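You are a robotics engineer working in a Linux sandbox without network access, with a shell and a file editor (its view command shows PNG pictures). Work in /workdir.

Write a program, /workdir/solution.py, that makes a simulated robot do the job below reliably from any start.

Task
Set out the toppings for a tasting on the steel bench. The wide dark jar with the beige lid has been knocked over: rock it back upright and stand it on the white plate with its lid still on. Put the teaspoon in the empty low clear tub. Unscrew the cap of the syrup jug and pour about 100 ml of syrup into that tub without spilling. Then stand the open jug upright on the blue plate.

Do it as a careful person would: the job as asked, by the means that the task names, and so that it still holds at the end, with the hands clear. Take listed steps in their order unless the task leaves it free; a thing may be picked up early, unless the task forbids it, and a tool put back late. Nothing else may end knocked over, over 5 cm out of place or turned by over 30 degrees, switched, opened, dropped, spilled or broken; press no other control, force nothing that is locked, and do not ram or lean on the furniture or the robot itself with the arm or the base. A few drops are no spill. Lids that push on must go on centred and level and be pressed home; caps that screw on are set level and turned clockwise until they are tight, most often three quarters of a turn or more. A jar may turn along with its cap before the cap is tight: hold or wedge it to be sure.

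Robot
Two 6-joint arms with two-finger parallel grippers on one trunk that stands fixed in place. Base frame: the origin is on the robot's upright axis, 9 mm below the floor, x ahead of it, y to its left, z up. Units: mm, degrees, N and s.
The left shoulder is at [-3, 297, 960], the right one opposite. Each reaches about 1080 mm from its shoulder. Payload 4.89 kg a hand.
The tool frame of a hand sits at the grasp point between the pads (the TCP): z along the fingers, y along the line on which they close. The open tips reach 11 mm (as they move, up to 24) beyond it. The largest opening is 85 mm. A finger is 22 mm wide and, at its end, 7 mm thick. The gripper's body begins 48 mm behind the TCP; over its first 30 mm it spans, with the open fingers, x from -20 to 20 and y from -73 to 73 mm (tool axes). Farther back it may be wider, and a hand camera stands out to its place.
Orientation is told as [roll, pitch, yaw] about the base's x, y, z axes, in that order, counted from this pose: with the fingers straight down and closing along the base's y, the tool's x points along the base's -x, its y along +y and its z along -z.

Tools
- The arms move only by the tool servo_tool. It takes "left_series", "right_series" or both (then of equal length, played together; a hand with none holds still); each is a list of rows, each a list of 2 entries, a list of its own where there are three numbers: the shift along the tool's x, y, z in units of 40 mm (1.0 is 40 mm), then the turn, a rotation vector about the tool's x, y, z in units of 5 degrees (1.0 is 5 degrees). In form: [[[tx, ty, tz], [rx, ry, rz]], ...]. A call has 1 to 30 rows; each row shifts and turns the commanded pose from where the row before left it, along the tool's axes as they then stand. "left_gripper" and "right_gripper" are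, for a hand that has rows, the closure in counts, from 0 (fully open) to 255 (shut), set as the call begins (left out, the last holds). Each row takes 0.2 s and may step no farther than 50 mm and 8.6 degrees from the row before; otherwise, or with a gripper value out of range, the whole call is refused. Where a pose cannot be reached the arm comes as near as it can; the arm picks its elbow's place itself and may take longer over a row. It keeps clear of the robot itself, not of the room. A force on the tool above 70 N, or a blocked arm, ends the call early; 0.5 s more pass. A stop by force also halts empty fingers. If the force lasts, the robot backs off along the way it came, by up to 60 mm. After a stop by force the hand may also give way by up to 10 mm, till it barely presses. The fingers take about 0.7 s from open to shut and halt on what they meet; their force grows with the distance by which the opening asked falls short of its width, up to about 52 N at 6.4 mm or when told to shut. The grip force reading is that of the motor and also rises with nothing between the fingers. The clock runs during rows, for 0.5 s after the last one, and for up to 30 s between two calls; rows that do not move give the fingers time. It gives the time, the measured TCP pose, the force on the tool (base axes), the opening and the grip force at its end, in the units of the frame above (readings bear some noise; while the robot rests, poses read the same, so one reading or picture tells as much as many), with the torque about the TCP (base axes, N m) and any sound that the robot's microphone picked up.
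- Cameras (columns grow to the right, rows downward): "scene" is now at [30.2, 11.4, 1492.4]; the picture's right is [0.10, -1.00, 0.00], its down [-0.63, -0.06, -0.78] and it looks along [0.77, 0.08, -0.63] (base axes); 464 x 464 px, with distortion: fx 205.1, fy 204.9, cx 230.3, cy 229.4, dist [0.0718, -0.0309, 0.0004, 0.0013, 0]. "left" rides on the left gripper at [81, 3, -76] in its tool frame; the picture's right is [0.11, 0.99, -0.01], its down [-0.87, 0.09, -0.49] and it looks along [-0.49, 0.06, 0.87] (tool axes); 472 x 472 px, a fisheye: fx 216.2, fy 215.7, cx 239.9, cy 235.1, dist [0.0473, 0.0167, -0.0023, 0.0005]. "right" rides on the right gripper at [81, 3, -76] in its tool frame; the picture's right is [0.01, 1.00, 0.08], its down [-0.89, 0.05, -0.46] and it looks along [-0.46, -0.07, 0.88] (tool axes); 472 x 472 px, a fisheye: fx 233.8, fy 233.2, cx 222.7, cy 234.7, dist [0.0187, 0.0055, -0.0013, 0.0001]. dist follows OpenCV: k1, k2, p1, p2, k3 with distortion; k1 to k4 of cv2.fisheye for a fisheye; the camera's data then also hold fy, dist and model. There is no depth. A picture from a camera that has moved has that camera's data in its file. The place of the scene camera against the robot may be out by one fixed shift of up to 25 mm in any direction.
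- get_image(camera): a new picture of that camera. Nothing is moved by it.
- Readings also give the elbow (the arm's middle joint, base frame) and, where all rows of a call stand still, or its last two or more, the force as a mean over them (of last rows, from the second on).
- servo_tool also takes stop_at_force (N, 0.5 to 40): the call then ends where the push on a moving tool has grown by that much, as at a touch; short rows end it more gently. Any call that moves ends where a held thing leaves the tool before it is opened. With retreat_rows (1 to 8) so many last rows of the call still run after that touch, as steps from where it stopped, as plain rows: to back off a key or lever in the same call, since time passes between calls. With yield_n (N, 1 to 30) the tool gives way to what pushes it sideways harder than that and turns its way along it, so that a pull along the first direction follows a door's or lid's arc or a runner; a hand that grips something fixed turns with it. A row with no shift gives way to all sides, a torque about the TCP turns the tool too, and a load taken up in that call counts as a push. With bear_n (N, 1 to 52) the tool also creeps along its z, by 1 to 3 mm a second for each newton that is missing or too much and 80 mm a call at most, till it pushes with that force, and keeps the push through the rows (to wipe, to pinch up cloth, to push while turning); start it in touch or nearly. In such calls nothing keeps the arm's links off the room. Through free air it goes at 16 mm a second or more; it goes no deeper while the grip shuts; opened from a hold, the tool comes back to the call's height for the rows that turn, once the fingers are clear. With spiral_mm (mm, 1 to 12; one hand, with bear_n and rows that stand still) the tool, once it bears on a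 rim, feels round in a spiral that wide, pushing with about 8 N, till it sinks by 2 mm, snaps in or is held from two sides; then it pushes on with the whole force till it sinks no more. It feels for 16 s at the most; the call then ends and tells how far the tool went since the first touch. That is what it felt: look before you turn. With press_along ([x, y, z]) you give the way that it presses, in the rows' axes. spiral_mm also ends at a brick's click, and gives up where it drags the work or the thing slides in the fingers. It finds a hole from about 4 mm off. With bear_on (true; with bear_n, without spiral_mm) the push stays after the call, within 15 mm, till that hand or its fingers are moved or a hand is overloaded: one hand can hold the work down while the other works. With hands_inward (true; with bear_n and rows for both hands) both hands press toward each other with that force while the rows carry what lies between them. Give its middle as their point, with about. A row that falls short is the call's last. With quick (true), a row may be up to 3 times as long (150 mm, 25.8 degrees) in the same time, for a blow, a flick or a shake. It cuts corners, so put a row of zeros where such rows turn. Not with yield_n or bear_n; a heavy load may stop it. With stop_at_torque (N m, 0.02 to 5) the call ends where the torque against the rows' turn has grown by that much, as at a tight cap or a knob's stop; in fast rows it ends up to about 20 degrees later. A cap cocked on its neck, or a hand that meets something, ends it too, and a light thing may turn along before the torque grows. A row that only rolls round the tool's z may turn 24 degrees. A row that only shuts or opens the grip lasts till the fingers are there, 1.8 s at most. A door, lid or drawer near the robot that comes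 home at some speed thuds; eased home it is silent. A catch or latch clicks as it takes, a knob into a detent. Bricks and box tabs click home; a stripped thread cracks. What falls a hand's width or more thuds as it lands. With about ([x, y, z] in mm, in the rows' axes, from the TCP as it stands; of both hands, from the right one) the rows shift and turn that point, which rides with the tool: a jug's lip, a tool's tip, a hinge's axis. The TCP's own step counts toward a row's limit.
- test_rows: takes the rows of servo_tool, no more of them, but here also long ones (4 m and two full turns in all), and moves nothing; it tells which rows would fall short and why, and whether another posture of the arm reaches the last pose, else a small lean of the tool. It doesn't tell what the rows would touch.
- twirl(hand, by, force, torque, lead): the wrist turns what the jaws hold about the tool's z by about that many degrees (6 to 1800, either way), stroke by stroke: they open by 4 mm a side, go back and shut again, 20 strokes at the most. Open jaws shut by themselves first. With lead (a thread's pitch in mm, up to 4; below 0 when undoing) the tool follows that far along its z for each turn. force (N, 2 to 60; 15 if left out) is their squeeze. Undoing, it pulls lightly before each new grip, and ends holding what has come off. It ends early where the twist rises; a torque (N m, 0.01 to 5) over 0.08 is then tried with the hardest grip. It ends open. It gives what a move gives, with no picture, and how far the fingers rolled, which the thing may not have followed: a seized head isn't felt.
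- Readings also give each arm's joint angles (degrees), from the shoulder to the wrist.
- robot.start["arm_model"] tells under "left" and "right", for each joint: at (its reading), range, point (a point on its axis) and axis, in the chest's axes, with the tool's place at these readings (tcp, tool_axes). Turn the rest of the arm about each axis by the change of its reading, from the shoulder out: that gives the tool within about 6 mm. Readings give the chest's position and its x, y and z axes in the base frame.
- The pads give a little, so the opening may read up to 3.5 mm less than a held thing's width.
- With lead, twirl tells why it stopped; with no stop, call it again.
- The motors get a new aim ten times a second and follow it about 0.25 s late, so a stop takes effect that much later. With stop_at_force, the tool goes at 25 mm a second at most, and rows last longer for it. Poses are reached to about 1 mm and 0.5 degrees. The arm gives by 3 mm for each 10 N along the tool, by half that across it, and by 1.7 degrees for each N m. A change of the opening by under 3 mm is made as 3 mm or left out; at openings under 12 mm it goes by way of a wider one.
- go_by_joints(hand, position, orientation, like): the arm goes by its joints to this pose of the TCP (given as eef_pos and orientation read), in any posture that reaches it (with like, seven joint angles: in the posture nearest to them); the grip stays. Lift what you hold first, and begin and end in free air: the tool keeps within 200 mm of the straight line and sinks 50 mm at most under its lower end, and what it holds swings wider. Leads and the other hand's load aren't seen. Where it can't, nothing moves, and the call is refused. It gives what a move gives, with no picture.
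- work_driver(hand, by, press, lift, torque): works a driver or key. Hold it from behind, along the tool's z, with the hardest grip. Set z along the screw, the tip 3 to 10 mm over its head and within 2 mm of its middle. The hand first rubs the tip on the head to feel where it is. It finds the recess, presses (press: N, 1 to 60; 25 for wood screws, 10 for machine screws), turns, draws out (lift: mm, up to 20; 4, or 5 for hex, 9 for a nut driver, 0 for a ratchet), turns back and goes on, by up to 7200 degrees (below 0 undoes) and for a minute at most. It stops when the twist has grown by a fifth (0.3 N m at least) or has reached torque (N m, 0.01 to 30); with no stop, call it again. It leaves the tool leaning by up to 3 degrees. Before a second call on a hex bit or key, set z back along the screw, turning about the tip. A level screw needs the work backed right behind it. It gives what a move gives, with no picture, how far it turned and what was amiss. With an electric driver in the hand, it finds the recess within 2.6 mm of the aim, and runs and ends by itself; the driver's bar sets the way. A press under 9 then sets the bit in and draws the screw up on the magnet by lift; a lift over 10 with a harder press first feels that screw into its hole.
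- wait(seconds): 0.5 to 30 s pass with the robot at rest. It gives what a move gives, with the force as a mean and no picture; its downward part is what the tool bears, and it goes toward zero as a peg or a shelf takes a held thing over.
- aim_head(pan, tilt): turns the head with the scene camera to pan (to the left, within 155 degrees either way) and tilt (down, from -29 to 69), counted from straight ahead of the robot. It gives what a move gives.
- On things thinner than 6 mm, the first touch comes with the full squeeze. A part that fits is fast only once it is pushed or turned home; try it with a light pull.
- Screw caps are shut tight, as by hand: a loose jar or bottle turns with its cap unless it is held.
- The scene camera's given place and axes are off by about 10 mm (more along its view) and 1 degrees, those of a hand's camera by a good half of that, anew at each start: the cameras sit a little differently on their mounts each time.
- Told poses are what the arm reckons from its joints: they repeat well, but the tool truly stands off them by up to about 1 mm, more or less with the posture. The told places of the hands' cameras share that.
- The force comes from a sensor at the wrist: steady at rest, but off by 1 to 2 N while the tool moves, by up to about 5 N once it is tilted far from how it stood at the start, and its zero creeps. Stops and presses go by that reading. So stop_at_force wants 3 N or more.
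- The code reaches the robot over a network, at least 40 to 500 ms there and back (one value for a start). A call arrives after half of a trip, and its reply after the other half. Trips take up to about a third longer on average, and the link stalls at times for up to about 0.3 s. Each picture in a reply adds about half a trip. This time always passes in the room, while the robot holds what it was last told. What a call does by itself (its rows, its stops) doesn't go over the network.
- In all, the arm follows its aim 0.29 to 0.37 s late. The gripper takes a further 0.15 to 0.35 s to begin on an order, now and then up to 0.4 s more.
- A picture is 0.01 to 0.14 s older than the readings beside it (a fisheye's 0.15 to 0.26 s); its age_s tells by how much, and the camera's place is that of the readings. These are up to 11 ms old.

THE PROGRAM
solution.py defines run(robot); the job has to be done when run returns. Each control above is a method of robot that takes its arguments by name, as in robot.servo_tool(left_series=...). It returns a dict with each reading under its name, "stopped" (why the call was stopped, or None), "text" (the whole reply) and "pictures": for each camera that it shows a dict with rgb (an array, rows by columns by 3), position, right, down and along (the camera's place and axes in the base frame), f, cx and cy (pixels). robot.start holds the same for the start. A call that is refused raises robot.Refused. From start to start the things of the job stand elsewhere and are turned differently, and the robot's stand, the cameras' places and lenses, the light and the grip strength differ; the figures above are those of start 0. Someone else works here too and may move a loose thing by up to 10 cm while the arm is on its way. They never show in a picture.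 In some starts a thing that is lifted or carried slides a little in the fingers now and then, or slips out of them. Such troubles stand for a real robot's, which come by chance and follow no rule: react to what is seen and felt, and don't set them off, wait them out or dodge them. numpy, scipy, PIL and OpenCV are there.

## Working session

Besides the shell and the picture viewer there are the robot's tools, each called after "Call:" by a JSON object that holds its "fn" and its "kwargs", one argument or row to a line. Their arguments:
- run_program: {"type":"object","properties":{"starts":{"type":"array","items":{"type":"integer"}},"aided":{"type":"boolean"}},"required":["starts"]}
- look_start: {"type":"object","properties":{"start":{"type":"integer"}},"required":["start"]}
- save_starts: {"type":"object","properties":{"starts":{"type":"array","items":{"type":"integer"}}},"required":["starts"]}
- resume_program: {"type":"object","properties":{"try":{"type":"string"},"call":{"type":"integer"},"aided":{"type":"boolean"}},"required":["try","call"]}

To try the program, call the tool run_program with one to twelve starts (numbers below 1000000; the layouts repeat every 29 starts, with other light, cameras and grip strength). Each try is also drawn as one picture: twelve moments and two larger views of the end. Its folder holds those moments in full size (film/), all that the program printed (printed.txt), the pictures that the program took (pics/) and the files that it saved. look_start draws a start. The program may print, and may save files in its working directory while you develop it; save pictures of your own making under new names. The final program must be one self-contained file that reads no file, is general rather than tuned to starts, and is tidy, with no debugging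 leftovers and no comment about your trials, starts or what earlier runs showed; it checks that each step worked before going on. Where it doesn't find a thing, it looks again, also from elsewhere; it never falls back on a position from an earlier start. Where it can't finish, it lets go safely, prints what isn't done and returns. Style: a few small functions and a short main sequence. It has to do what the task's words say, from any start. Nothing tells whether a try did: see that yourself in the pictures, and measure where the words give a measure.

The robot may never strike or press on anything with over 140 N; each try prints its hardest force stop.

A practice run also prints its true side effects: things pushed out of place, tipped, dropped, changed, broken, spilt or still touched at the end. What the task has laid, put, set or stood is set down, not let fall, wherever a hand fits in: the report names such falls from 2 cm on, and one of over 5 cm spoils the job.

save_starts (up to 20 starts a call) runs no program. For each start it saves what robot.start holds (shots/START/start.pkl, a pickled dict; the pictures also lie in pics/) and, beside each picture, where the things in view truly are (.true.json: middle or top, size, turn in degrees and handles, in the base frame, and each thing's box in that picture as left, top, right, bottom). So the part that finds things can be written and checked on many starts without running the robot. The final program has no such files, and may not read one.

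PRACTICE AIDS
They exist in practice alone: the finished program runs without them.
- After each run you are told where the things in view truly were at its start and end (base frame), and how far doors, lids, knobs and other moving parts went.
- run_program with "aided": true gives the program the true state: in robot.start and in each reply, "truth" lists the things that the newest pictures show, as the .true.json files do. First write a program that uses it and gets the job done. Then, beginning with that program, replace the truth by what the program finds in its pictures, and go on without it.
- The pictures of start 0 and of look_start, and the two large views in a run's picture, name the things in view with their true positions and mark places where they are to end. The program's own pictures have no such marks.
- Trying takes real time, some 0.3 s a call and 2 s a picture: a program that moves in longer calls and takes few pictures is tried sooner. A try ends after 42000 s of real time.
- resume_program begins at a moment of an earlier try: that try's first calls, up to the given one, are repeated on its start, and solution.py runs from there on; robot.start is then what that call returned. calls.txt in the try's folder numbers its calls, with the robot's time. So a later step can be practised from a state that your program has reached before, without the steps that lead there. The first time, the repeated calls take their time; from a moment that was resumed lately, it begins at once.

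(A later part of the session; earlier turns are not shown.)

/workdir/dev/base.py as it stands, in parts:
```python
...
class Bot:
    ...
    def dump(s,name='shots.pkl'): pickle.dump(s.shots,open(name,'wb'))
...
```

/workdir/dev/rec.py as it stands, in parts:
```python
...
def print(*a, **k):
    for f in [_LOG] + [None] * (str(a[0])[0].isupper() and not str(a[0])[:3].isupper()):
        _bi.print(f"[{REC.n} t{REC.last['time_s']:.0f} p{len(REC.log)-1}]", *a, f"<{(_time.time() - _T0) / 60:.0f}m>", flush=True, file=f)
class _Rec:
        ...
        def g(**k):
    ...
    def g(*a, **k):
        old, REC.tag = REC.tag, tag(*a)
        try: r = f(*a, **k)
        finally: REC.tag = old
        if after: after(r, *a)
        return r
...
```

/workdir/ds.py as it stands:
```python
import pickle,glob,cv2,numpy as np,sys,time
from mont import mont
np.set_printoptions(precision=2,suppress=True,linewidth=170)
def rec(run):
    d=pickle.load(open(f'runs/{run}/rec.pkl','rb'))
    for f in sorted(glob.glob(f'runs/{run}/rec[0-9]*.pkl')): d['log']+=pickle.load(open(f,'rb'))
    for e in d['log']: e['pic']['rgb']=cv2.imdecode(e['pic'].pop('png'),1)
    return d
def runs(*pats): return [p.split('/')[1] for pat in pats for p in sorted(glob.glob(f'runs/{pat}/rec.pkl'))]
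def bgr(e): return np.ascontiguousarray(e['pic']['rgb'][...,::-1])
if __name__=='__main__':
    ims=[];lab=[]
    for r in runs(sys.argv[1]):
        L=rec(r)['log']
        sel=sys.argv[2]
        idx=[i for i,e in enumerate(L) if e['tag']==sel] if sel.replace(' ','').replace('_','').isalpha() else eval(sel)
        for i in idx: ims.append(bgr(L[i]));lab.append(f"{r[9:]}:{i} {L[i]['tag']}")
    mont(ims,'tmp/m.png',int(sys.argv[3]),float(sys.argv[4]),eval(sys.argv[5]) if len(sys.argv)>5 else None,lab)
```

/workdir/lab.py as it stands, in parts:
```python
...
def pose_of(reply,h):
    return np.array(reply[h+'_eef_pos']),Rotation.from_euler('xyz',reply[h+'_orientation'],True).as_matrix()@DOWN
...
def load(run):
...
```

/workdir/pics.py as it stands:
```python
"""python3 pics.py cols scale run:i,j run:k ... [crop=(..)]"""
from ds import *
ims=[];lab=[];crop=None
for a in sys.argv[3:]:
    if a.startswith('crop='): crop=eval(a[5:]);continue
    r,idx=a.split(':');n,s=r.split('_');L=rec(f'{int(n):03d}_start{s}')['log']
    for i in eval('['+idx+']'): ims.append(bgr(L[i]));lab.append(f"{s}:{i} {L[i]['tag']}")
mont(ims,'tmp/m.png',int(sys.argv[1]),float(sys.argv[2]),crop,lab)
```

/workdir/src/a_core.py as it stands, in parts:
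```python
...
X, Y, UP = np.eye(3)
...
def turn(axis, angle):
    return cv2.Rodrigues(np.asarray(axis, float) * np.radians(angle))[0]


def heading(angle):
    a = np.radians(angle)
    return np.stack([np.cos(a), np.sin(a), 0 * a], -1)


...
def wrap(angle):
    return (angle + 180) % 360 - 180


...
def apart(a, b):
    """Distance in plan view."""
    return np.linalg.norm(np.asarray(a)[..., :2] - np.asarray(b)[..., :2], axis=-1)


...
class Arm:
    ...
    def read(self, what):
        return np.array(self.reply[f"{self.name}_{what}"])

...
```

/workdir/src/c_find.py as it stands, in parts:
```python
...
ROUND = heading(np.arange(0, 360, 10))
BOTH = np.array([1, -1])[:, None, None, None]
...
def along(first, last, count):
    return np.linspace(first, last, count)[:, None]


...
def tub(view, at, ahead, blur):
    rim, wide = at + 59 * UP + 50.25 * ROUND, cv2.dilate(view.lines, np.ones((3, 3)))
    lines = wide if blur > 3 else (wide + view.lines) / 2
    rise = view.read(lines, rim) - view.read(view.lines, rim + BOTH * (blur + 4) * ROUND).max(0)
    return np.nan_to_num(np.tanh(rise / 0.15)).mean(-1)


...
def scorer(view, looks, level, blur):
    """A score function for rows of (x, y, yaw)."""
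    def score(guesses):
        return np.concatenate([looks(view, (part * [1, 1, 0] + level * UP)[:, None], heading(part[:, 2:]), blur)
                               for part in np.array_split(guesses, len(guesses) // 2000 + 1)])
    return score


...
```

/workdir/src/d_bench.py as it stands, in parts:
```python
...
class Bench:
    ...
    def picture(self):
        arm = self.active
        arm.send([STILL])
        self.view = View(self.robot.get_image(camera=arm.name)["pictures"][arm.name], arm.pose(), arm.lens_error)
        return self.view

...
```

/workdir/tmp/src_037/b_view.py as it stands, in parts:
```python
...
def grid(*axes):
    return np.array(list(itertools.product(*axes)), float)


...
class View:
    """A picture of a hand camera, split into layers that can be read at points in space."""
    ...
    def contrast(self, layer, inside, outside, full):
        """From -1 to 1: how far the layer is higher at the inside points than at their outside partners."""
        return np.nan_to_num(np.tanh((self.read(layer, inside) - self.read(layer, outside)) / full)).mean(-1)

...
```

Call:
{"fn": "run_program", "kwargs": {
  "starts": [0,1,2,3,4,5,6,8,9,105,113,12],
  "aided": true
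}}

```text
start 0: the program ran to its end; ended at 379 s after 208 calls; force stops 0; side effects: none; picture: runs/044_start0/film.png
truly, at the start (base frame, mm): hazelnut spread jar middle [774.0, 168.0, 904.0], turned 95.0 degrees; side plate middle [765.0, 332.0, 869.0], turned -107.0 degrees; maple syrup jug middle [760.0, -9.0, 961.0], turned -146.0 degrees; portion tub middle [716.0, -272.0, 889.0], turned 53.0 degrees; side plate middle [1022.0, 15.0, 869.0], turned -164.0 degrees; teaspoon middle [948.0, -385.0, 866.0], turned 100.0 degrees
truly, at the end (base frame, mm): hazelnut spread jar middle [774.0, 168.0, 904.0], turned 95.0 degrees; side plate middle [765.0, 332.0, 869.0], turned -107.0 degrees; maple syrup jug middle [760.0, -9.0, 961.0], turned -146.0 degrees; portion tub middle [701.0, -266.0, 889.0], turned 49.0 degrees; side plate middle [1022.0, 15.0, 869.0], turned -164.0 degrees; teaspoon middle [700.0, -291.0, 906.0], turned 76.0 degrees
truly, parts that move: sample drawer slides from 0 (shut) to 360 (open) mm: 0 at the start, 0 to 0 on the way, 0 at the end; shop scale tare button slides from 0 (shut) to 2 (open) mm: -0 at the start, -0 to -0 on the way, -0 at the end; sealer time dial turns from 0 (shut) to 180 (open) degrees: 0 at the start, 0 to 0 on the way, 0 at the end; sealer arm turns from 0 (shut) to 20 (open) degrees: -0 at the start, -0 to -0 on the way, -0 at the end
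[64 t133 p14] Looking again, as chaos. <4m>
[101 t197 p23] Looking again, as chaos. <6m>
[161 t300 p39] Looking again, as chaos. <9m>
[207 t375 p51] The tasting is set out, with about 0 ml of syrup. <11m>
[207 t375 p51] Not done: the rest of the portion, as no more came out of the jug. <11m>

start 1: the program ran to its end; ended at 418 s after 198 calls; force stops 0; side effects: spoon was dropped, not set down; picture: runs/044_start1/film.png
truly, at the start (base frame, mm): hazelnut spread jar middle [879.0, 170.0, 901.0], turned 78.0 degrees; side plate middle [815.0, 454.0, 865.0], turned -91.0 degrees; maple syrup jug middle [833.0, -11.0, 958.0], turned 165.0 degrees; portion tub middle [741.0, -433.0, 886.0], turned -108.0 degrees; side plate middle [1009.0, -75.0, 865.0], turned 2.0 degrees; teaspoon middle [945.0, -224.0, 862.0], turned 17.0 degrees; jug cap middle [836.0, -12.0, 1053.0], turned 165.0 degrees
truly, at the end (base frame, mm): hazelnut spread jar middle [879.0, 170.0, 901.0], turned 78.0 degrees; side plate middle [815.0, 454.0, 865.0], turned -91.0 degrees; maple syrup jug middle [833.0, -11.0, 958.0], turned 165.0 degrees; portion tub middle [729.0, -443.0, 886.0], turned -99.0 degrees; side plate middle [1009.0, -75.0, 865.0], turned 2.0 degrees; teaspoon middle [770.0, -377.0, 860.0], turned -16.0 degrees
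truly, parts that move: sample drawer slides from 0 (shut) to 360 (open) mm: 0 at the start, 0 to 0 on the way, 0 at the end; shop scale tare button slides from 0 (shut) to 2 (open) mm: -0 at the start, -0 to -0 on the way, -0 at the end; ticket drawer slides from 0 (shut) to 360 (open) mm: 0 at the start, 0 to 0 on the way, 0 at the end; sealer time dial turns from 0 (shut) to 180 (open) degrees: 0 at the start, 0 to 0 on the way, 0 at the end; sealer arm turns from 0 (shut) to 20 (open) degrees: -0 at the start, -0 to -0 on the way, -0 at the end; label printer lid turns from 0 (shut) to 100 (open) degrees: -0 at the start, -0 to -0 on the way, -0 at the end; print key slides from 0 (shut) to 2 (open) mm: -0 at the start, -0 to -0 on the way, -0 at the end; sweets key slides from 0 (shut) to 2 (open) mm: -0 at the start, -0 to -0 on the way, -0 at the end
[64 t143 p15] Looking again, as the fingers missed. <4m>
[89 t194 p20] Looking again, as chaos. <6m>
[196 t409 p52] Stopping, as the spoon is nowhere to be seen. Not done: putting the spoon in the tub. <12m>

start 2: the program ran to its end; ended at 774 s after 408 calls; force stops 0; side effects: none; picture: runs/044_start2/film.png
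truly, at the start (base frame, mm): hazelnut spread jar middle [847.0, 104.0, 893.0], turned 92.0 degrees; side plate middle [810.0, 309.0, 857.0], turned -172.0 degrees; maple syrup jug middle [680.0, 95.0, 949.0], turned 94.0 degrees; portion tub middle [679.0, -362.0, 877.0], turned 46.0 degrees; side plate middle [981.0, -124.0, 857.0], turned -167.0 degrees; teaspoon middle [797.0, -397.0, 854.0], turned 47.0 degrees; jug cap middle [681.0, 92.0, 1045.0], turned 141.0 degrees; jar lid middle [777.0, 101.0, 893.0], turned 92.0 degrees
truly, at the end (base frame, mm): hazelnut spread jar middle [847.0, 104.0, 893.0], turned 92.0 degrees; side plate middle [810.0, 309.0, 857.0], turned -172.0 degrees; maple syrup jug middle [680.0, 95.0, 949.0], turned 94.0 degrees; portion tub middle [658.0, -342.0, 877.0], turned 49.0 degrees; side plate middle [981.0, -124.0, 857.0], turned -167.0 degrees; teaspoon middle [639.0, -346.0, 892.0], turned 16.0 degrees
truly, parts that move: sample drawer slides from 0 (shut) to 360 (open) mm: 0 at the start, 0 to 0 on the way, 0 at the end; shop scale tare button slides from 0 (shut) to 2 (open) mm: -0 at the start, -0 to -0 on the way, -0 at the end; sealer time dial turns from 0 (shut) to 180 (open) degrees: 0 at the start, 0 to 0 on the way, 0 at the end; sealer arm turns from 0 (shut) to 20 (open) degrees: -0 at the start, -0 to -0 on the way, -0 at the end
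[65 t146 p14] Looking again, as chaos. <4m>
[99 t206 p22] Looking again, as chaos. <6m>
[135 t271 p32] Looking again, as the right arm stopped in row 8 (right hand): the force on the tool changed by as much as was asked; the commanded pose now lies on the row's line, as far along as the tool got. <8m>
[162 t319 p39] Looking again, as the right arm stopped in row 8 (right hand): the force on the tool changed by as much as was asked; the commanded pose now lies on the row's line, as far along as the tool got. <10m>
[192 t374 p47] Looking again, as the right arm stopped in row 8 (right hand): the force on the tool changed by as much as was asked; the commanded pose now lies on the row's line, as far along as the tool got. <11m>
[219 t425 p54] Looking again, as the right arm stopped in row 8 (right hand): the force on the tool changed by as much as was asked; the commanded pose now lies on the row's line, as far along as the tool got. <13m>
[246 t473 p61] Looking again, as the right arm stopped in row 8 (right hand): the force on the tool changed by as much as was asked; the commanded pose now lies on the row's line, as far along as the tool got. <14m>
[280 t534 p69] Looking again, as chaos. <16m>
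[316 t601 p79] Looking again, as the right arm stopped in row 8 (right hand): the force on the tool changed by as much as was asked; the commanded pose now lies on the row's line, as far along as the tool got. <18m>
[343 t650 p86] Looking again, as the right arm stopped in row 8 (right hand): the force on the tool changed by as much as was asked; the commanded pose now lies on the row's line, as far along as the tool got. <20m>
[373 t705 p94] Looking again, as the right arm stopped in row 8 (right hand): the force on the tool changed by as much as was asked; the commanded pose now lies on the row's line, as far along as the tool got. <21m>
[407 t770 p102] Stopping, as it failed too often. Not done: putting the spoon in the tub. <23m>

start 3: the program ran to its end; ended at 169 s after 71 calls; force stops 0; side effects: spoon was dropped, not set down; picture: runs/044_start3/film.png
truly, at the start (base frame, mm): hazelnut spread jar middle [795.0, 159.0, 888.0], turned 73.0 degrees; side plate middle [677.0, 445.0, 851.0], turned -3.0 degrees; maple syrup jug middle [698.0, 73.0, 944.0], turned -161.0 degrees; portion tub middle [663.0, -164.0, 872.0], turned -44.0 degrees; side plate middle [911.0, -124.0, 851.0], turned -18.0 degrees; teaspoon middle [774.0, -620.0, 849.0], turned -82.0 degrees; jug cap middle [702.0, 74.0, 1039.0], turned -161.0 degrees
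truly, at the end (base frame, mm): hazelnut spread jar middle [795.0, 159.0, 888.0], turned 73.0 degrees; side plate middle [677.0, 445.0, 851.0], turned -3.0 degrees; maple syrup jug middle [698.0, 73.0, 944.0], turned -161.0 degrees; portion tub middle [657.0, -146.0, 872.0], turned -44.0 degrees; side plate middle [911.0, -124.0, 851.0], turned -18.0 degrees; teaspoon middle [685.0, -254.0, 849.0], turned -74.0 degrees
truly, parts that move: sample drawer slides from 0 (shut) to 360 (open) mm: 0 at the start, 0 to 0 on the way, 0 at the end; sealer arm turns from 0 (shut) to 20 (open) degrees: -0 at the start, -0 to -0 on the way, -0 at the end; sealer time dial turns from 0 (shut) to 180 (open) degrees: 0 at the start, 0 to 0 on the way, 0 at the end
[64 t153 p14] Looking again, as chaos. <5m>
[70 t164 p16] The tasting is set out, with about 0 ml of syrup. <5m>
[70 t164 p16] Not done: the rest of the portion, as no more came out of the jug. <5m>

start 4: the program ran to its end; ended at 640 s after 295 calls; force stops 0; side effects: portion tub tipped; portion tub was pushed out of place; spoon was dropped, not set down; picture: runs/044_start4/film.png
truly, at the start (base frame, mm): hazelnut spread jar middle [797.0, 250.0, 896.0], turned 89.0 degrees; side plate middle [751.0, 424.0, 860.0], turned -83.0 degrees; maple syrup jug middle [666.0, -14.0, 953.0], turned -102.0 degrees; portion tub middle [731.0, -226.0, 881.0], turned -45.0 degrees; side plate middle [924.0, 11.0, 860.0], turned 92.0 degrees; teaspoon middle [957.0, -317.0, 858.0], turned 98.0 degrees; jug cap middle [667.0, -10.0, 1049.0], turned -36.0 degrees; jar lid middle [727.0, 251.0, 896.0], turned 89.0 degrees
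truly, at the end (base frame, mm): hazelnut spread jar middle [797.0, 250.0, 896.0], turned 89.0 degrees; side plate middle [751.0, 424.0, 860.0], turned -83.0 degrees; maple syrup jug middle [666.0, -14.0, 953.0], turned -102.0 degrees; portion tub middle [722.0, -282.0, 895.0], turned -11.0 degrees; side plate middle [924.0, 11.0, 860.0], turned 92.0 degrees; teaspoon middle [722.0, -331.0, 859.0], turned 84.0 degrees
truly, parts that move: sample drawer slides from 0 (shut) to 360 (open) mm: 0 at the start, 0 to 0 on the way, 0 at the end; shop scale tare button slides from 0 (shut) to 2 (open) mm: -0 at the start, -0 to -0 on the way, -0 at the end; sealer time dial turns from 0 (shut) to 180 (open) degrees: 0 at the start, 0 to 0 on the way, 0 at the end; sealer arm turns from 0 (shut) to 20 (open) degrees: -0 at the start, -0 to -0 on the way, -0 at the end; print key slides from 0 (shut) to 2 (open) mm: -0 at the start, -0 to -0 on the way, -0 at the end; sweets key slides from 0 (shut) to 2 (open) mm: -0 at the start, -0 to -0 on the way, -0 at the end; pastry key slides from 0 (shut) to 2 (open) mm: -0 at the start, -0 to -0 on the way, -0 at the end; rolls key slides from 0 (shut) to 2 (open) mm: -0 at the start, -0 to -0 on the way, -0 at the end
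[64 t151 p14] Looking again, as chaos. <4m>
[99 t225 p23] Looking again, as the right arm stopped in row 11 (right hand): the held thing left the tool; the commanded pose is now the measured one. <7m>
[137 t305 p33] Looking again, as the right arm stopped in row 5 (right hand): the held thing left the tool; the commanded pose is now the measured one. <9m>
[171 t375 p41] Looking again, as chaos. <11m>
[206 t449 p49] Looking again, as chaos. <13m>
[294 t635 p76] Stopping, as the tub is nowhere to be seen. Not done: putting the spoon in the tub. <18m>

start 5: the program ran to its end; ended at 340 s after 163 calls; force stops 0; side effects: none; picture: runs/044_start5/film.png
truly, at the start (base frame, mm): hazelnut spread jar middle [806.0, 14.0, 895.0], turned -85.0 degrees; side plate middle [898.0, 188.0, 859.0], turned 96.0 degrees; maple syrup jug middle [850.0, -75.0, 951.0], turned 51.0 degrees; portion tub middle [758.0, -331.0, 879.0], turned -173.0 degrees; side plate middle [943.0, -308.0, 859.0], turned -102.0 degrees; teaspoon middle [726.0, -518.0, 856.0], turned -4.0 degrees; jar lid middle [736.0, 7.0, 895.0], turned -85.0 degrees; jug cap middle [848.0, -78.0, 1047.0], turned 96.0 degrees
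truly, at the end (base frame, mm): hazelnut spread jar middle [806.0, 14.0, 895.0], turned -85.0 degrees; side plate middle [898.0, 188.0, 859.0], turned 96.0 degrees; maple syrup jug middle [850.0, -75.0, 951.0], turned 51.0 degrees; portion tub middle [759.0, -330.0, 879.0], turned -172.0 degrees; side plate middle [943.0, -308.0, 859.0], turned -102.0 degrees; teaspoon middle [749.0, -348.0, 894.0], turned 58.0 degrees
truly, parts that move: sample drawer slides from 0 (shut) to 360 (open) mm: 0 at the start, 0 to 0 on the way, 0 at the end; shop scale tare button slides from 0 (shut) to 2 (open) mm: -0 at the start, -0 to -0 on the way, -0 at the end; sealer time dial turns from 0 (shut) to 180 (open) degrees: 0 at the start, 0 to 0 on the way, 0 at the end; sealer arm turns from 0 (shut) to 20 (open) degrees: -0 at the start, -0 to -0 on the way, -0 at the end
[62 t136 p14] Looking again, as chaos. <4m>
[119 t248 p29] Looking again, as chaos. <7m>
[156 t325 p38] Looking again, as chaos. <10m>
[162 t335 p40] The tasting is set out, with about 0 ml of syrup. <10m>
[162 t335 p40] Not done: the rest of the portion, as no more came out of the jug. <10m>

start 6: the program ran to its end; ended at 391 s after 216 calls; force stops 0; side effects: none; picture: runs/044_start6/film.png
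truly, at the start (base frame, mm): hazelnut spread jar middle [895.0, 57.0, 894.0], turned -92.0 degrees; side plate middle [763.0, 282.0, 858.0], turned -164.0 degrees; maple syrup jug middle [762.0, 59.0, 950.0], turned -117.0 degrees; portion tub middle [723.0, -410.0, 878.0], turned 132.0 degrees; side plate middle [1033.0, -197.0, 858.0], turned -59.0 degrees; teaspoon middle [868.0, -574.0, 855.0], turned -151.0 degrees
truly, at the end (base frame, mm): hazelnut spread jar middle [895.0, 57.0, 894.0], turned -92.0 degrees; side plate middle [763.0, 282.0, 858.0], turned -164.0 degrees; maple syrup jug middle [762.0, 59.0, 950.0], turned -117.0 degrees; portion tub middle [716.0, -406.0, 878.0], turned 133.0 degrees; side plate middle [1033.0, -197.0, 858.0], turned -59.0 degrees; teaspoon middle [736.0, -410.0, 893.0], turned 171.0 degrees
truly, parts that move: sample drawer slides from 0 (shut) to 360 (open) mm: 0 at the start, 0 to 0 on the way, 0 at the end; sealer arm turns from 0 (shut) to 20 (open) degrees: -0 at the start, -0 to -0 on the way, -0 at the end; sealer time dial turns from 0 (shut) to 180 (open) degrees: 0 at the start, 0 to 0 on the way, 0 at the end
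[66 t138 p14] Looking again, as chaos. <4m>
[103 t199 p23] Looking again, as chaos. <6m>
[135 t255 p31] Looking again, as the right arm stopped in row 11 (right hand): the held thing left the tool; the commanded pose is now the measured one. <8m>
[169 t311 p39] Looking again, as chaos. <10m>
[215 t387 p51] The tasting is set out, with about 0 ml of syrup. <12m>
[215 t387 p51] Not done: the rest of the portion, as no more came out of the jug. <12m>

start 8: the program ran to its end; ended at 205 s after 111 calls; force stops 0; side effects: none; picture: runs/044_start8/film.png
truly, at the start (base frame, mm): hazelnut spread jar middle [769.0, 10.0, 896.0], turned 92.0 degrees; side plate middle [632.0, 320.0, 860.0], turned 177.0 degrees; maple syrup jug middle [638.0, -54.0, 953.0], turned 134.0 degrees; portion tub middle [847.0, -393.0, 881.0], turned -80.0 degrees; side plate middle [904.0, -150.0, 860.0], turned 98.0 degrees; teaspoon middle [966.0, -382.0, 858.0], turned -55.0 degrees; jug cap middle [641.0, -57.0, 1049.0], turned -158.0 degrees
truly, at the end (base frame, mm): hazelnut spread jar middle [769.0, 10.0, 896.0], turned 92.0 degrees; side plate middle [632.0, 320.0, 860.0], turned 177.0 degrees; maple syrup jug middle [638.0, -54.0, 953.0], turned 134.0 degrees; portion tub middle [807.0, -323.0, 881.0], turned -81.0 degrees; side plate middle [904.0, -150.0, 860.0], turned 98.0 degrees; teaspoon middle [903.0, -323.0, 858.0], turned -49.0 degrees
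truly, parts that move: shop scale tare button slides from 0 (shut) to 2 (open) mm: -0 at the start, -0 to -0 on the way, -0 at the end; sample drawer slides from 0 (shut) to 360 (open) mm: 0 at the start, 0 to 0 on the way, 0 at the end; ticket drawer slides from 0 (shut) to 360 (open) mm: 0 at the start, 0 to 0 on the way, 0 at the end; sealer time dial turns from 0 (shut) to 180 (open) degrees: 0 at the start, 0 to 0 on the way, 0 at the end; sealer arm turns from 0 (shut) to 20 (open) degrees: -0 at the start, -0 to -0 on the way, -0 at the end
[64 t127 p14] Looking again, as chaos. <4m>
[101 t186 p23] Looking again, as chaos. <6m>
[110 t200 p26] The tasting is set out, with about 0 ml of syrup. <6m>
[110 t200 p26] Not done: the rest of the portion, as no more came out of the jug. <6m>

start 9: the program ran to its end; ended at 452 s after 252 calls; force stops 0; side effects: portion tub tipped; portion tub was pushed out of place; spoon was dropped, not set down; picture: runs/044_start9/film.png
truly, at the start (base frame, mm): hazelnut spread jar middle [796.0, 101.0, 887.0], turned 82.0 degrees; side plate middle [796.0, 406.0, 851.0], turned -158.0 degrees; maple syrup jug middle [663.0, -80.0, 944.0], turned -59.0 degrees; portion tub middle [655.0, -258.0, 871.0], turned 39.0 degrees; side plate middle [965.0, -184.0, 851.0], turned -120.0 degrees; teaspoon middle [752.0, -466.0, 848.0], turned 164.0 degrees; jug cap middle [661.0, -77.0, 1040.0], turned 26.0 degrees
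truly, at the end (base frame, mm): hazelnut spread jar middle [796.0, 101.0, 887.0], turned 82.0 degrees; side plate middle [796.0, 406.0, 851.0], turned -158.0 degrees; maple syrup jug middle [663.0, -80.0, 944.0], turned -59.0 degrees; portion tub middle [685.0, -256.0, 886.0], turned 77.0 degrees; side plate middle [965.0, -184.0, 851.0], turned -120.0 degrees; teaspoon middle [728.0, -278.0, 850.0], turned 153.0 degrees
truly, parts that move: sample drawer slides from 0 (shut) to 360 (open) mm: 0 at the start, 0 to 0 on the way, 0 at the end; ticket drawer slides from 0 (shut) to 360 (open) mm: 0 at the start, 0 to 0 on the way, 0 at the end; sealer time dial turns from 0 (shut) to 180 (open) degrees: 0 at the start, 0 to 0 on the way, 0 at the end; sealer arm turns from 0 (shut) to 20 (open) degrees: -0 at the start, -0 to -0 on the way, -0 at the end; label printer lid turns from 0 (shut) to 100 (open) degrees: -0 at the start, -0 to -0 on the way, -0 at the end; shop scale tare button slides from 0 (shut) to 2 (open) mm: -0 at the start, -0 to -0 on the way, -0 at the end; print key slides from 0 (shut) to 2 (open) mm: -0 at the start, -0 to -0 on the way, -0 at the end; sweets key slides from 0 (shut) to 2 (open) mm: -0 at the start, -0 to -0 on the way, -0 at the end
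[66 t132 p15] Looking again, as the fingers missed. <4m>
[91 t175 p20] Looking again, as chaos. <5m>
[125 t232 p28] Looking again, as chaos. <7m>
[160 t290 p36] Looking again, as chaos. <9m>
[251 t450 p63] Stopping, as the tub is nowhere to be seen. Not done: putting the spoon in the tub. <13m>

start 105: the program ran to its end; ended at 358 s after 159 calls; force stops 0; side effects: none; picture: runs/044_start105/film.png
truly, at the start (base frame, mm): hazelnut spread jar middle [836.0, 128.0, 893.0], turned -102.0 degrees; side plate middle [778.0, 473.0, 857.0], turned 72.0 degrees; maple syrup jug middle [743.0, 52.0, 949.0], turned -116.0 degrees; portion tub middle [739.0, -547.0, 877.0], turned -175.0 degrees; side plate middle [1012.0, -179.0, 857.0], turned 33.0 degrees; teaspoon middle [875.0, -526.0, 854.0], turned 110.0 degrees; jug cap middle [745.0, 55.0, 1045.0], turned -116.0 degrees
truly, at the end (base frame, mm): hazelnut spread jar middle [836.0, 128.0, 893.0], turned -102.0 degrees; side plate middle [778.0, 473.0, 857.0], turned 72.0 degrees; maple syrup jug middle [743.0, 52.0, 949.0], turned -116.0 degrees; portion tub middle [739.0, -547.0, 877.0], turned -175.0 degrees; side plate middle [1012.0, -179.0, 857.0], turned 33.0 degrees; teaspoon middle [890.0, -561.0, 854.0], turned 112.0 degrees
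truly, parts that move: sample drawer slides from 0 (shut) to 360 (open) mm: 0 at the start, 0 to 0 on the way, 0 at the end; ticket drawer slides from 0 (shut) to 360 (open) mm: 0 at the start, 0 to 0 on the way, 0 at the end; shop scale tare button slides from 0 (shut) to 2 (open) mm: -0 at the start, -0 to -0 on the way, -0 at the end; sealer time dial turns from 0 (shut) to 180 (open) degrees: 0 at the start, 0 to 0 on the way, 0 at the end; sealer arm turns from 0 (shut) to 20 (open) degrees: -0 at the start, -0 to -0 on the way, -0 at the end; label printer lid turns from 0 (shut) to 100 (open) degrees: -0 at the start, -0 to -0 on the way, -0 at the end
[62 t147 p14] Looking again, as the right arm stopped in row 11 (right hand): the held thing left the tool; the commanded pose is now the measured one. <4m>
[158 t352 p43] Stopping, as the spoon is nowhere to be seen. Not done: putting the spoon in the tub. <11m>

start 113: the program ran to its end; ended at 805 s after 413 calls; force stops 1, the hardest at 70 N; side effects: none; picture: runs/044_start113/film.png
truly, at the start (base frame, mm): hazelnut spread jar middle [846.0, 287.0, 902.0], turned 95.0 degrees; side plate middle [766.0, 547.0, 866.0], turned 5.0 degrees; maple syrup jug middle [805.0, -15.0, 959.0], turned 89.0 degrees; portion tub middle [812.0, -208.0, 886.0], turned 100.0 degrees; side plate middle [1018.0, 8.0, 866.0], turned -24.0 degrees; teaspoon middle [961.0, -285.0, 863.0], turned -145.0 degrees; jar lid middle [776.0, 281.0, 902.0], turned 95.0 degrees; jug cap middle [805.0, -18.0, 1054.0], turned 112.0 degrees
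truly, at the end (base frame, mm): hazelnut spread jar middle [846.0, 287.0, 902.0], turned 95.0 degrees; side plate middle [766.0, 547.0, 866.0], turned 5.0 degrees; maple syrup jug middle [805.0, -15.0, 959.0], turned 89.0 degrees; portion tub middle [811.0, -208.0, 886.0], turned 100.0 degrees; side plate middle [1018.0, 8.0, 866.0], turned -24.0 degrees; teaspoon middle [830.0, -217.0, 902.0], turned 165.0 degrees; mini oven door middle [138.0, -808.0, 1019.0], turned to -0.0 degrees (shut 0.0, open 88.0)
truly, parts that move: mini oven door turns from 0 (shut) to 88 (open) degrees: -0 at the start, -0 to -0 on the way, -0 at the end; sample drawer slides from 0 (shut) to 360 (open) mm: 0 at the start, 0 to 0 on the way, 0 at the end; shop scale tare button slides from 0 (shut) to 2 (open) mm: -0 at the start, -0 to -0 on the way, -0 at the end; ticket drawer slides from 0 (shut) to 360 (open) mm: 0 at the start, 0 to 0 on the way, 0 at the end; sealer time dial turns from 0 (shut) to 180 (open) degrees: 0 at the start, 0 to 0 on the way, 0 at the end; sealer arm turns from 0 (shut) to 20 (open) degrees: -0 at the start, -0 to -0 on the way, -0 at the end
[68 t158 p14] Looking again, as chaos. <5m>
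[99 t213 p22] Looking again, as the fingers missed. <6m>
[128 t269 p29] Looking again, as the fingers missed. <8m>
[160 t326 p36] Looking again, as chaos. <10m>
[192 t383 p44] Looking again, as the fingers missed. <11m>
[222 t446 p51] Looking again, as the fingers missed. <13m>
[254 t502 p59] Looking again, as the fingers missed. <15m>
[282 t550 p66] Looking again, as the fingers missed. <16m>
[311 t604 p73] Looking again, as the fingers missed. <18m>
[344 t667 p80] Looking again, as chaos. <19m>
[377 t730 p88] Looking again, as the fingers missed. <21m>
[411 t797 p96] Stopping, as it failed too often. Not done: putting the spoon in the tub. <23m>

start 12: the program ran to its end; ended at 468 s after 271 calls; force stops 0; side effects: none; picture: runs/044_start12/film.png
truly, at the start (base frame, mm): hazelnut spread jar middle [865.0, 169.0, 892.0], turned 84.0 degrees; side plate middle [821.0, 312.0, 857.0], turned 17.0 degrees; maple syrup jug middle [698.0, -120.0, 949.0], turned -135.0 degrees; portion tub middle [747.0, -425.0, 877.0], turned 167.0 degrees; side plate middle [1014.0, -201.0, 857.0], turned 113.0 degrees; teaspoon middle [909.0, -380.0, 854.0], turned -5.0 degrees; jug cap middle [701.0, -117.0, 1045.0], turned -120.0 degrees
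truly, at the end (base frame, mm): hazelnut spread jar middle [865.0, 169.0, 892.0], turned 84.0 degrees; side plate middle [821.0, 312.0, 857.0], turned 17.0 degrees; maple syrup jug middle [698.0, -120.0, 949.0], turned -135.0 degrees; portion tub middle [728.0, -432.0, 877.0], turned 177.0 degrees; side plate middle [1014.0, -201.0, 857.0], turned 113.0 degrees; teaspoon middle [709.0, -440.0, 893.0], turned 12.0 degrees
truly, parts that move: sample drawer slides from 0 (shut) to 360 (open) mm: 0 at the start, 0 to 0 on the way, 0 at the end; sealer time dial turns from 0 (shut) to 180 (open) degrees: 0 at the start, 0 to 0 on the way, 0 at the end; sealer arm turns from 0 (shut) to 20 (open) degrees: -0 at the start, -0 to -0 on the way, -0 at the end
[65 t130 p14] Looking again, as chaos. <4m>
[102 t186 p23] Looking again, as chaos. <6m>
[139 t248 p33] Looking again, as the fingers missed. <8m>
[170 t296 p41] Looking again, as the fingers missed. <9m>
[227 t388 p56] Looking again, as chaos. <12m>
[270 t464 p67] The tasting is set out, with about 0 ml of syrup. <14m>
[270 t464 p67] Not done: the rest of the portion, as no more came out of the jug. <14m>
```

```bash
cd /workdir && cat > drops.py <<'EOF'
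exec(open('lab.py').read())
import re
for r in runs(*sys.argv[1:]):
    L=rec(r)['log'];o=[]
    for l in open(f'runs/{r}/log.txt'):
        if 'CHAOS' in l or ('STOP' in l and 'left the tool' in l) or 'missed' in l or ('Looking' in l and 'force' in l):
            p=int(re.findall(r' p(\d+)\]',l)[0]);T={}
            for e in L[p+1:p+3]: T.update({t['name']:t for t in e['truth']})
            s,t=T.get('teaspoon'),T.get('portion tub')
            w='drop'+l.split('at ')[1].split()[0] if 'CHAOS' in l else 'slip' if 'STOP' in l else 'miss' if 'missed' in l else 'force'
            if s and t:
                d=turn(UP,-s['yaw'])@(np.array(t['centre'])-s['centre'])
                o.append(f"p{p} {w}: tub@({d[0]:.0f},{d[1]:.0f}) st{s['tilt']}"+(f" TUBTILT{t['tilt']}" if t['tilt']>2 else ''))
    print(r[4:],' | '.join(o))
EOF
python3 drops.py "044*"; python3 pics.py 5 0.62 44_4:48,50 44_9:35,37 44_3:16 44_8:26 44_1:22,23 44_105:16,17 44_2:31,32,79 44_113:22,44
```

```text
start0 p14 drop142: tub@(165,75) st176 | p23 drop96: tub@(78,131) st176 | p39 drop75: tub@(109,169) st18
start1 p15 miss: tub@(-309,-116) st5 | p20 drop74: tub@(-21,-75) st150
start105 p14 slip: tub@(70,135) st13
start113 p14 drop137: tub@(78,-138) st13 | p22 miss: tub@(85,-134) st13 | p29 slip: tub@(99,-145) st13 | p29 miss: tub@(99,-145) st13 | p36 drop128: tub@(109,-47) st13 | p44 miss: tub@(112,-41) st13 | p51 slip: tub@(116,-57) st13 | p51 miss: tub@(116,-57) st13 | p59 slip: tub@(126,-59) st13 | p59 miss: tub@(126,-59) st13 | p66 miss: tub@(132,-56) st13 | p73 slip: tub@(145,-53) st5 | p73 miss: tub@(145,-53) st5 | p80 drop143: tub@(158,-43) st18 | p88 slip: tub@(154,-35) st18 | p88 miss: tub@(154,-35) st18
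start12 p14 drop105: tub@(-60,-92) st18 | p23 drop97: tub@(-32,-115) st18 | p33 miss: tub@(-72,-101) st13 | p41 miss: tub@(22,-101) st13 | p56 drop94: tub@(36,-89) st13
start2 p14 drop114: tub@(-49,95) st0 | p22 drop93: tub@(-44,71) st13 | p32 force: tub@(-50,73) st13 | p39 force: tub@(-52,76) st13 | p47 force: tub@(-53,76) st13 | p54 force: tub@(-54,78) st13 | p61 force: tub@(-59,83) st13 | p69 drop80: tub@(-13,86) st5 | p79 force: tub@(-13,89) st5 | p86 force: tub@(-13,91) st5 | p94 force: tub@(-13,99) st5
start3 p14 drop126: tub@(-112,3) st18
start4 p14 drop112: tub@(93,139) st176 | p23 slip: tub@(107,161) st150 | p33 slip: tub@(148,70) st18 | p41 drop104: tub@(114,10) st13 | p49 drop80: tub@(49,5) st3 TUBTILT82
start5 p14 drop91: tub@(102,84) st18 | p29 drop121: tub@(134,40) st18 | p38 drop85: tub@(21,1) st38
start6 p14 drop112: tub@(111,-83) st176 | p23 drop107: tub@(102,-105) st13 | p31 slip: tub@(66,-146) st13 | p39 drop81: tub@(106,-69) st13
start8 p14 drop109: tub@(-36,-94) st0 | p23 drop82: tub@(-63,-72) st13
start9 p15 miss: tub@(204,-145) st13 | p20 drop95: tub@(135,-84) st18 | p28 drop141: tub@(151,-46) st5 | p36 drop82: tub@(48,-0) st2 TUBTILT81
```

View /workdir/tmp/m.png

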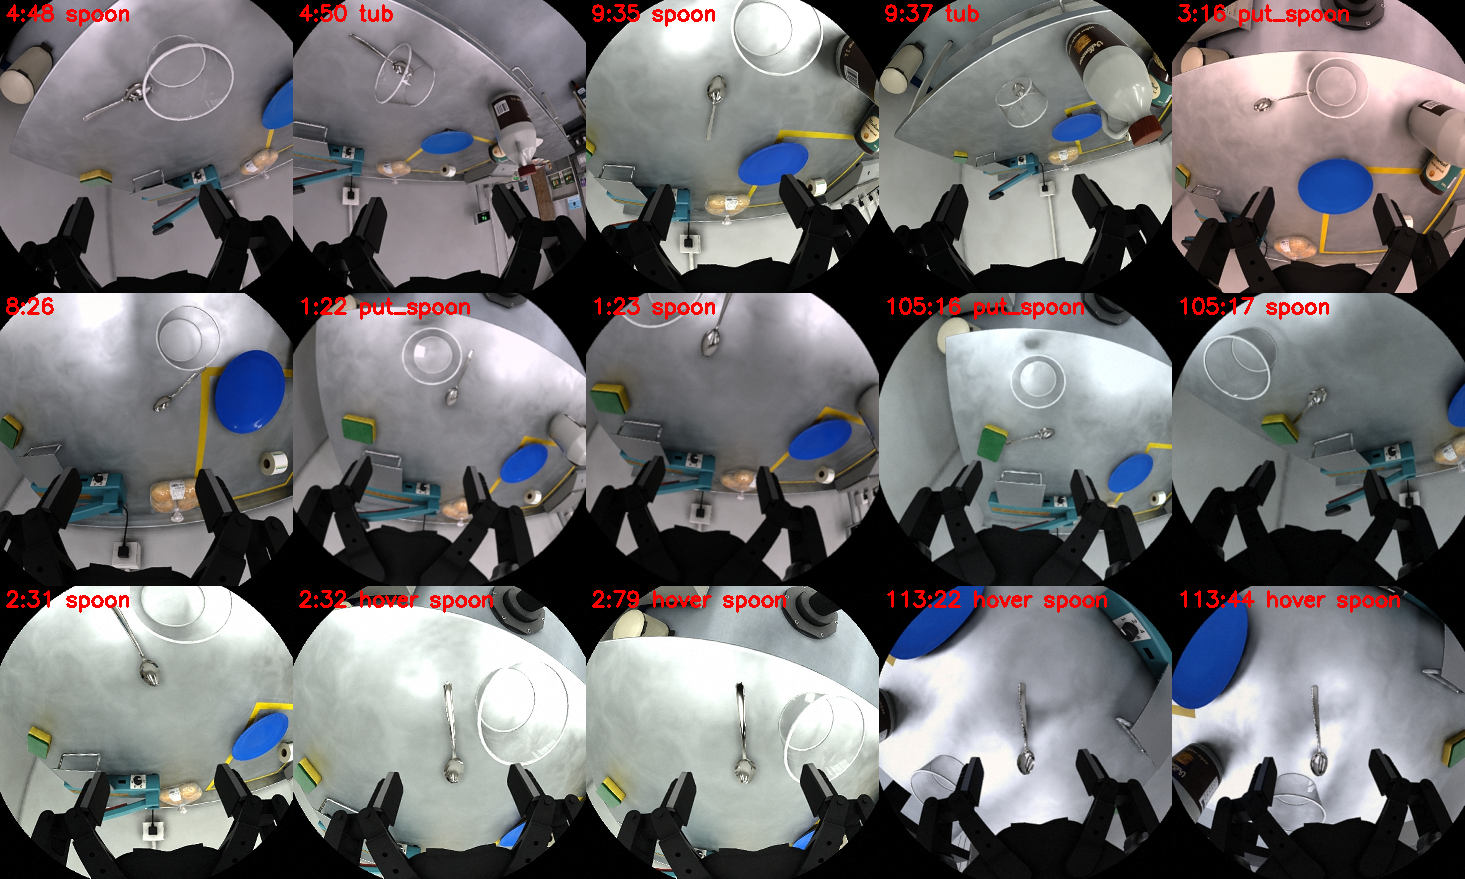

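```bash
cd /workdir && cat > sg.py <<'EOF'
exec(open('lab.py').read())
np.set_printoptions(precision=1)
for r in runs(*sys.argv[1:]):
    d=rec(r);C=dict(d['calls']);z0=None
    for i,e in enumerate(d['log']):
        T={t['name']:t for t in e['truth']}
        if z0 is None and 'portion tub' in T: z0=T['portion tub']['foot_top_z'][0]
        if e['tag']=='hover spoon' and 'teaspoon' in T:
            s=T['teaspoon'];n=e['call'];h=e['cam']
            if n+4 not in C or n+3 not in C: continue
            a,b=C[n+3],C[n+4];p,ax=pose_of(a,h);R=turn(UP,-s['yaw'])
            tip=R@(p+24*ax[:,2]-[*s['centre'][:2],z0])
            print(r[9:],i,'st',s['tilt'],'top',s['foot_top_z'][1]-z0,'tip',tip,'z',(R@ax[:,2]).round(1),'F',a[h+'_force'][2],'STOP' if a['stopped'] else '','| dz %.1f'%(b[h+'_eef_pos'][2]-p[2]),'F',b[h+'_force'][2],'op',b[h+'_opening'],b[h+'_grasp_force'],(b['stopped'] or '')[30:50])
EOF
python3 sg.py 044_start113 044_start2 044_start12 044_start0 044_start6; grep -B3 -A1 "70\b.*N\|STOP.*above\|STOP.*limit" runs/044_start113/log.txt | cut -c1-150|head -12; grep STOP runs/044_start113/log.txt | cut -c1-140
```

```text
113 14 st 0 top 14.0 tip [-10.4  -0.9   4. ] z [-0.2 -0.  -1. ] F 0.4  | dz -0.2 F 0.0 op 6.8 74.3 
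113 22 st 13 top 18.0 tip [-11.3  -1.8   4.6] z [-0.2 -0.  -1. ] F 0.4  | dz 8.0 F 12.6 op 0.0 57.5 
113 29 st 13 top 18.0 tip [-10.1   4.2   4.2] z [-0.2  0.  -1. ] F 0.4  | dz 8.6 F 1.2 op 0.0 54.6  the held thing left
113 36 st 13 top 18.0 tip [-8.9  2.3  7.2] z [-0.2  0.2 -1. ] F 0.4  | dz 0.4 F 1.4 op 3.2 69.4 
113 44 st 13 top 18.0 tip [-12.2  -0.4   4.4] z [-0.2 -0.  -1. ] F -0.1  | dz 8.1 F 12.0 op 0.0 64.9 
113 51 st 13 top 18.0 tip [-12.    0.3   3.7] z [-0.2 -0.  -1. ] F 0.3  | dz 0.4 F 0.2 op 0.0 59.5  the held thing left
113 59 st 13 top 18.0 tip [-8.9 -1.7  4.4] z [-0.2 -0.  -1. ] F 0.7  | dz 2.2 F 1.6 op 0.0 55.0  the held thing left
113 66 st 13 top 18.0 tip [-9.4  1.6  4.4] z [-0.2  0.  -1. ] F 0.6  | dz 10.3 F 1.1 op 0.0 59.1  the force on the to
113 73 st 13 top 18.0 tip [-11.    1.7   4.2] z [-0.2  0.  -1. ] F 0.8  | dz 1.1 F 2.5 op 0.0 56.7  the held thing left
113 80 st 5 top 16.0 tip [-9.3 -0.2  2.4] z [-0.  0. -1.] F 1.1  | dz 0.1 F 0.9 op 7.2 73.6 
113 88 st 18 top 19.0 tip [-11.5   0.3   4.7] z [-0.2  0.  -1. ] F 0.6  | dz 7.7 F 3.7 op 0.0 58.4  the held thing left
113 95 st 18 top 19.0 tip [-12.    0.1   3.9] z [-0.2  0.  -1. ] F 1.1  | dz 1.0 F 3.1 op 2.8 68.6 
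2 14 st 0 top 14.0 tip [-6.4 -0.   1.3] z [-0. -0. -1.] F 0.8  | dz 0.2 F 0.8 op 6.9 20.5 
2 22 st 0 top 14.0 tip [-7.7  4.3  1.2] z [ 0.  0. -1.] F 1.0  | dz 0.1 F 1.0 op 7.3 20.2 
2 32 st 13 top 17.0 tip [-8.  -0.8 14.6] z [-0.  0. -1.] F 2.5 STOP | dz 0.4 F 2.6 op 25.7 0.0 
2 39 st 13 top 17.0 tip [-8.6 -0.9 12.2] z [-0.  0. -1.] F 5.2 STOP | dz 0.1 F 5.1 op 26.1 0.1 
2 47 st 13 top 17.0 tip [-8.6 -1.5 11.4] z [-0.  0. -1.] F 5.6 STOP | dz 0.7 F 5.9 op 26.1 0.3 
2 54 st 13 top 17.0 tip [-8.2 -0.3 11.7] z [-0.  0. -1.] F 5.6 STOP | dz 0.2 F 5.3 op 25.7 0.2 
2 61 st 13 top 17.0 tip [-8.6 -0.6 10.7] z [-0.  0. -1.] F 0.1 STOP | dz 0.0 F 0.2 op 26.1 0.0 
2 69 st 13 top 17.0 tip [-9.4 -0.6  1.3] z [ 0.  0. -1.] F 0.7  | dz 0.1 F 0.6 op 7.3 20.4 
2 79 st 5 top 15.0 tip [-6.6 -0.  13.7] z [ 0.  0. -1.] F 1.4 STOP | dz -0.1 F 1.8 op 26.4 0.0 
2 86 st 5 top 15.0 tip [-7.4  0.2 12.1] z [ 0.  0. -1.] F 5.7 STOP | dz 0.1 F 5.3 op 26.1 0.0 
2 94 st 5 top 15.0 tip [-8.1  0.5 11.3] z [ 0.  0. -1.] F -0.4 STOP | dz 0.4 F 0.4 op 26.1 0.1 
2 101 st 5 top 15.0 tip [-6.5 -0.9  1.3] z [ 0. -0. -1.] F 0.5  | dz 0.0 F 0.5 op 6.9 19.8 
12 14 st 0 top 14.0 tip [-10.4  -0.5   0.3] z [-0. -0. -1.] F 0.1  | dz 0.0 F 0.3 op 7.2 59.0 
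12 23 st 18 top 19.0 tip [-10.6  -1.    0.9] z [-0. -0. -1.] F 0.7  | dz -0.1 F 0.9 op 2.9 54.1 
12 33 st 18 top 19.0 tip [-9.1 -2.1  1. ] z [ 0. -0. -1.] F 0.3  | dz 0.2 F 0.3 op 3.6 0.0 
12 41 st 13 top 18.0 tip [-11.4  -0.6   0.7] z [-0. -0. -1.] F 1.2  | dz -0.1 F 0.7 op 0.0 47.5 
12 56 st 13 top 18.0 tip [-10.8  -0.6   0.6] z [-0.  0. -1.] F 1.2  | dz -0.1 F 0.6 op 7.2 58.8 
12 64 st 13 top 18.0 tip [-12.5  -1.5   0.6] z [ 0. -0. -1.] F 0.9  | dz 0.0 F 1.1 op 7.2 58.5 
0 14 st 0 top 14.0 tip [-6.3 -0.6  2.6] z [-0.  -0.2 -1. ] F 0.0  | dz 0.0 F 0.1 op 6.8 50.9 
0 23 st 176 top 19.0 tip [-10.7  -4.8   0.4] z [ 0.  0. -1.] F 0.9  | dz -0.1 F 0.3 op 7.1 51.0 
0 39 st 176 top 19.0 tip [-10.3  -3.2   0. ] z [ 0. -0. -1.] F 0.4  | dz -0.1 F 0.2 op 7.1 51.2 
0 48 st 18 top 19.0 tip [-3.4  1.7  0. ] z [-0.  0. -1.] F 0.5  | dz 0.0 F 0.6 op 6.8 50.5 
6 14 st 0 top 14.0 tip [-6.2 -0.3  0.3] z [ 0. -0. -1.] F 0.2  | dz 0.0 F 0.5 op 6.7 84.0 
6 23 st 176 top 19.0 tip [-7.4  1.8  0.5] z [ 0.  0. -1.] F 1.1  | dz 0.0 F 1.0 op 6.7 84.0 
6 31 st 13 top 18.0 tip [-9.7  2.4  0.7] z [ 0. -0. -1.] F 0.2  | dz 0.0 F 0.2 op 7.1 83.0 
6 39 st 13 top 18.0 tip [-7.3 -0.7  0.1] z [-0.  0. -1.] F 0.8  | dz 0.1 F 0.6 op 6.7 82.6 
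6 48 st 13 top 18.0 tip [-9.1 -1.5  0.4] z [-0.  0. -1.] F 0.6  | dz 0.0 F 0.5 op 7.1 83.0 
[272 t530 p65] see spoon [ 893.7 -267.1  856.9] 181 err [ 1.7 -1.2  3.9] 0 tilt 13 <16m>
[272 t530 p65] approach spoon right pitch 80 <16m>
[275 t537 p66] DEV hover spoon 0.7 [-3.3  0.   0. ] <16m>
[279 t544 p66] STOP stopped in row 1 (right hand): the force on the tool passed its limit at 70 N (the readings are from after the <16m>
[282 t550 p66] Looking again, as the fingers missed. <16m>
[42 t101 p10] STOP stopped in row 24 (left hand): the force on the tool changed by as much as was asked; the commanded pose now l <3m>
[125 t263 p29] STOP stopped in row 1 (right hand): the held thing left the tool; the commanded pose is now the measured one <8m>
[219 t440 p51] STOP stopped in row 1 (right hand): the held thing left the tool; the commanded pose is now the measured one <13m>
[251 t496 p59] STOP stopped in row 1 (right hand): the held thing left the tool; the commanded pose is now the measured one <15m>
[279 t544 p66] STOP stopped in row 1 (right hand): the force on the tool passed its limit at 70 N (the readings are from after the <16m>
[308 t599 p73] STOP stopped in row 1 (right hand): the held thing left the tool; the commanded pose is now the measured one <17m>
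[374 t725 p88] STOP stopped in row 1 (right hand): the held thing left the tool; the commanded pose is now the measured one <21m>
```

```bash
cd /workdir && cat > spd.py <<'EOF'
exec(open('lab.py').read())
S=[];LN=[]
for r in runs('040_*','041_*','043_*','044_*'):
    V,T=load(r)
    log=open(f'runs/{r}/log.txt').read()
    import re
    lean={int(p) for p in re.findall(r' p(\d+)\] DEV leaning',log)}
    for i,v in enumerate(V):
        t=v.T;le=v.pose[1].T@(v.eye-v.picture['position']);key=f'{int(r[:3])}_{r[9:]}:{i}'
        inside='spoon' in t and 'tub' in t and apart(t['spoon'][0],t['tub'][0])<40
        pic=dict(v.picture);pic['rgb']=cv2.imencode('.png',pic['rgb'])[1]
        if i in lean and 'tub' in t: LN.append((key,pic,v.pose,le,np.r_[t['tub'][0][:2],T['z0']],inside,t['spoon'][1] if 'spoon' in t else 0))
        if v.tag=='spoon' and 'spoon' in t and not inside:
            p=np.r_[(t['spoon'][0]+47*heading(t['spoon'][1]))[:2],T['z0']]
            S.append((key,pic,v.pose,le,p,t['spoon'][1],t['spoon'][2]))
pickle.dump((S,LN),open('tmp/spoons.pkl','wb'));print(len(S),len(LN))
EOF
python3 spd.py; cat > ln.py <<'EOF'
exec(open('lab.py').read())
S,LN=pickle.load(open('tmp/spoons.pkl','rb'))
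def V(pic,pose,le): return View({**pic,'rgb':cv2.imdecode(pic['rgb'],1)},pose,le)
def parts(view,at,ahead):
    across=BOTH*np.cross(UP,ahead)
    st=lambda a,b,c,d:at - along(a, b, 8) * ahead + along(c, d, 8) * UP
    f=lambda stem:view.contrast(view.grain, stem + 2.5 * across, stem + 11 * across, 1).mean(0)
    bowl = at + 19 * ahead + 16 * UP
    return f(st(5,34,31,55)),f(st(39,68,59,83)),view.contrast(view.grain, bowl + 8 * ROUND, bowl + 26 * ROUND, 1)
def l2(view,at,ahead,blur):
    a,b,c=parts(view,at,ahead);return np.minimum((a+b)/2,c)
def l3(view,at,ahead,blur):
    a,b,c=parts(view,at,ahead);return (a+b+c)/3
def l4(view,at,ahead,blur):
    a,b,c=parts(view,at,ahead);return (a+.5*b+c)/2.5
R={}
for key,pic,pose,le,at,inside,yaw in LN:
    v=V(pic,pose,le);g=at*[1,1,0]+grid([-3,0,3],[-3,0,3],range(0,360,4))
    for f in (leaning_spoon,l2,l3,l4):
        s=scorer(v,f,at[2],2)(g);R.setdefault(f.__name__,[]).append((inside,round(float(s.max()),2),round(abs(wrap(g[s.argmax(),2]-yaw))),key))
for k,L in R.items():
    print(k,'true',sum(x[0] for x in L),[x[1:] for x in sorted(x for x in L if x[0])[:3]],'yawerr',max(x[2] for x in L if x[0]),'false',[x[1::2] for x in sorted(x for x in L if not x[0])[-3:]])
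EOF
python3 ln.py
```

```text
376 133
leaning_spoon true 26 [(0.57, 11, '40_1:26'), (0.64, 2, '44_5:40'), (0.65, 1, '40_3:35')] yawerr 11 false [(0.26, '44_12:25'), (0.3, '44_3:16'), (0.32, '44_12:58')]
l2 true 26 [(0.3, 11, '40_1:26'), (0.38, 2, '44_5:40'), (0.43, 13, '40_3:35')] yawerr 13 false [(0.1, '40_12:25'), (0.11, '44_1:22'), (0.11, '43_123:33')]
l3 true 26 [(0.48, 11, '40_1:26'), (0.54, 2, '40_5:26'), (0.54, 2, '44_5:40')] yawerr 11 false [(0.18, '44_12:35'), (0.19, '44_12:25'), (0.23, '44_12:58')]
l4 true 26 [(0.57, 7, '40_1:26'), (0.6, 2, '40_5:26'), (0.6, 2, '44_5:40')] yawerr 8 false [(0.16, '44_12:35'), (0.16, '44_12:25'), (0.2, '44_12:58')]
```

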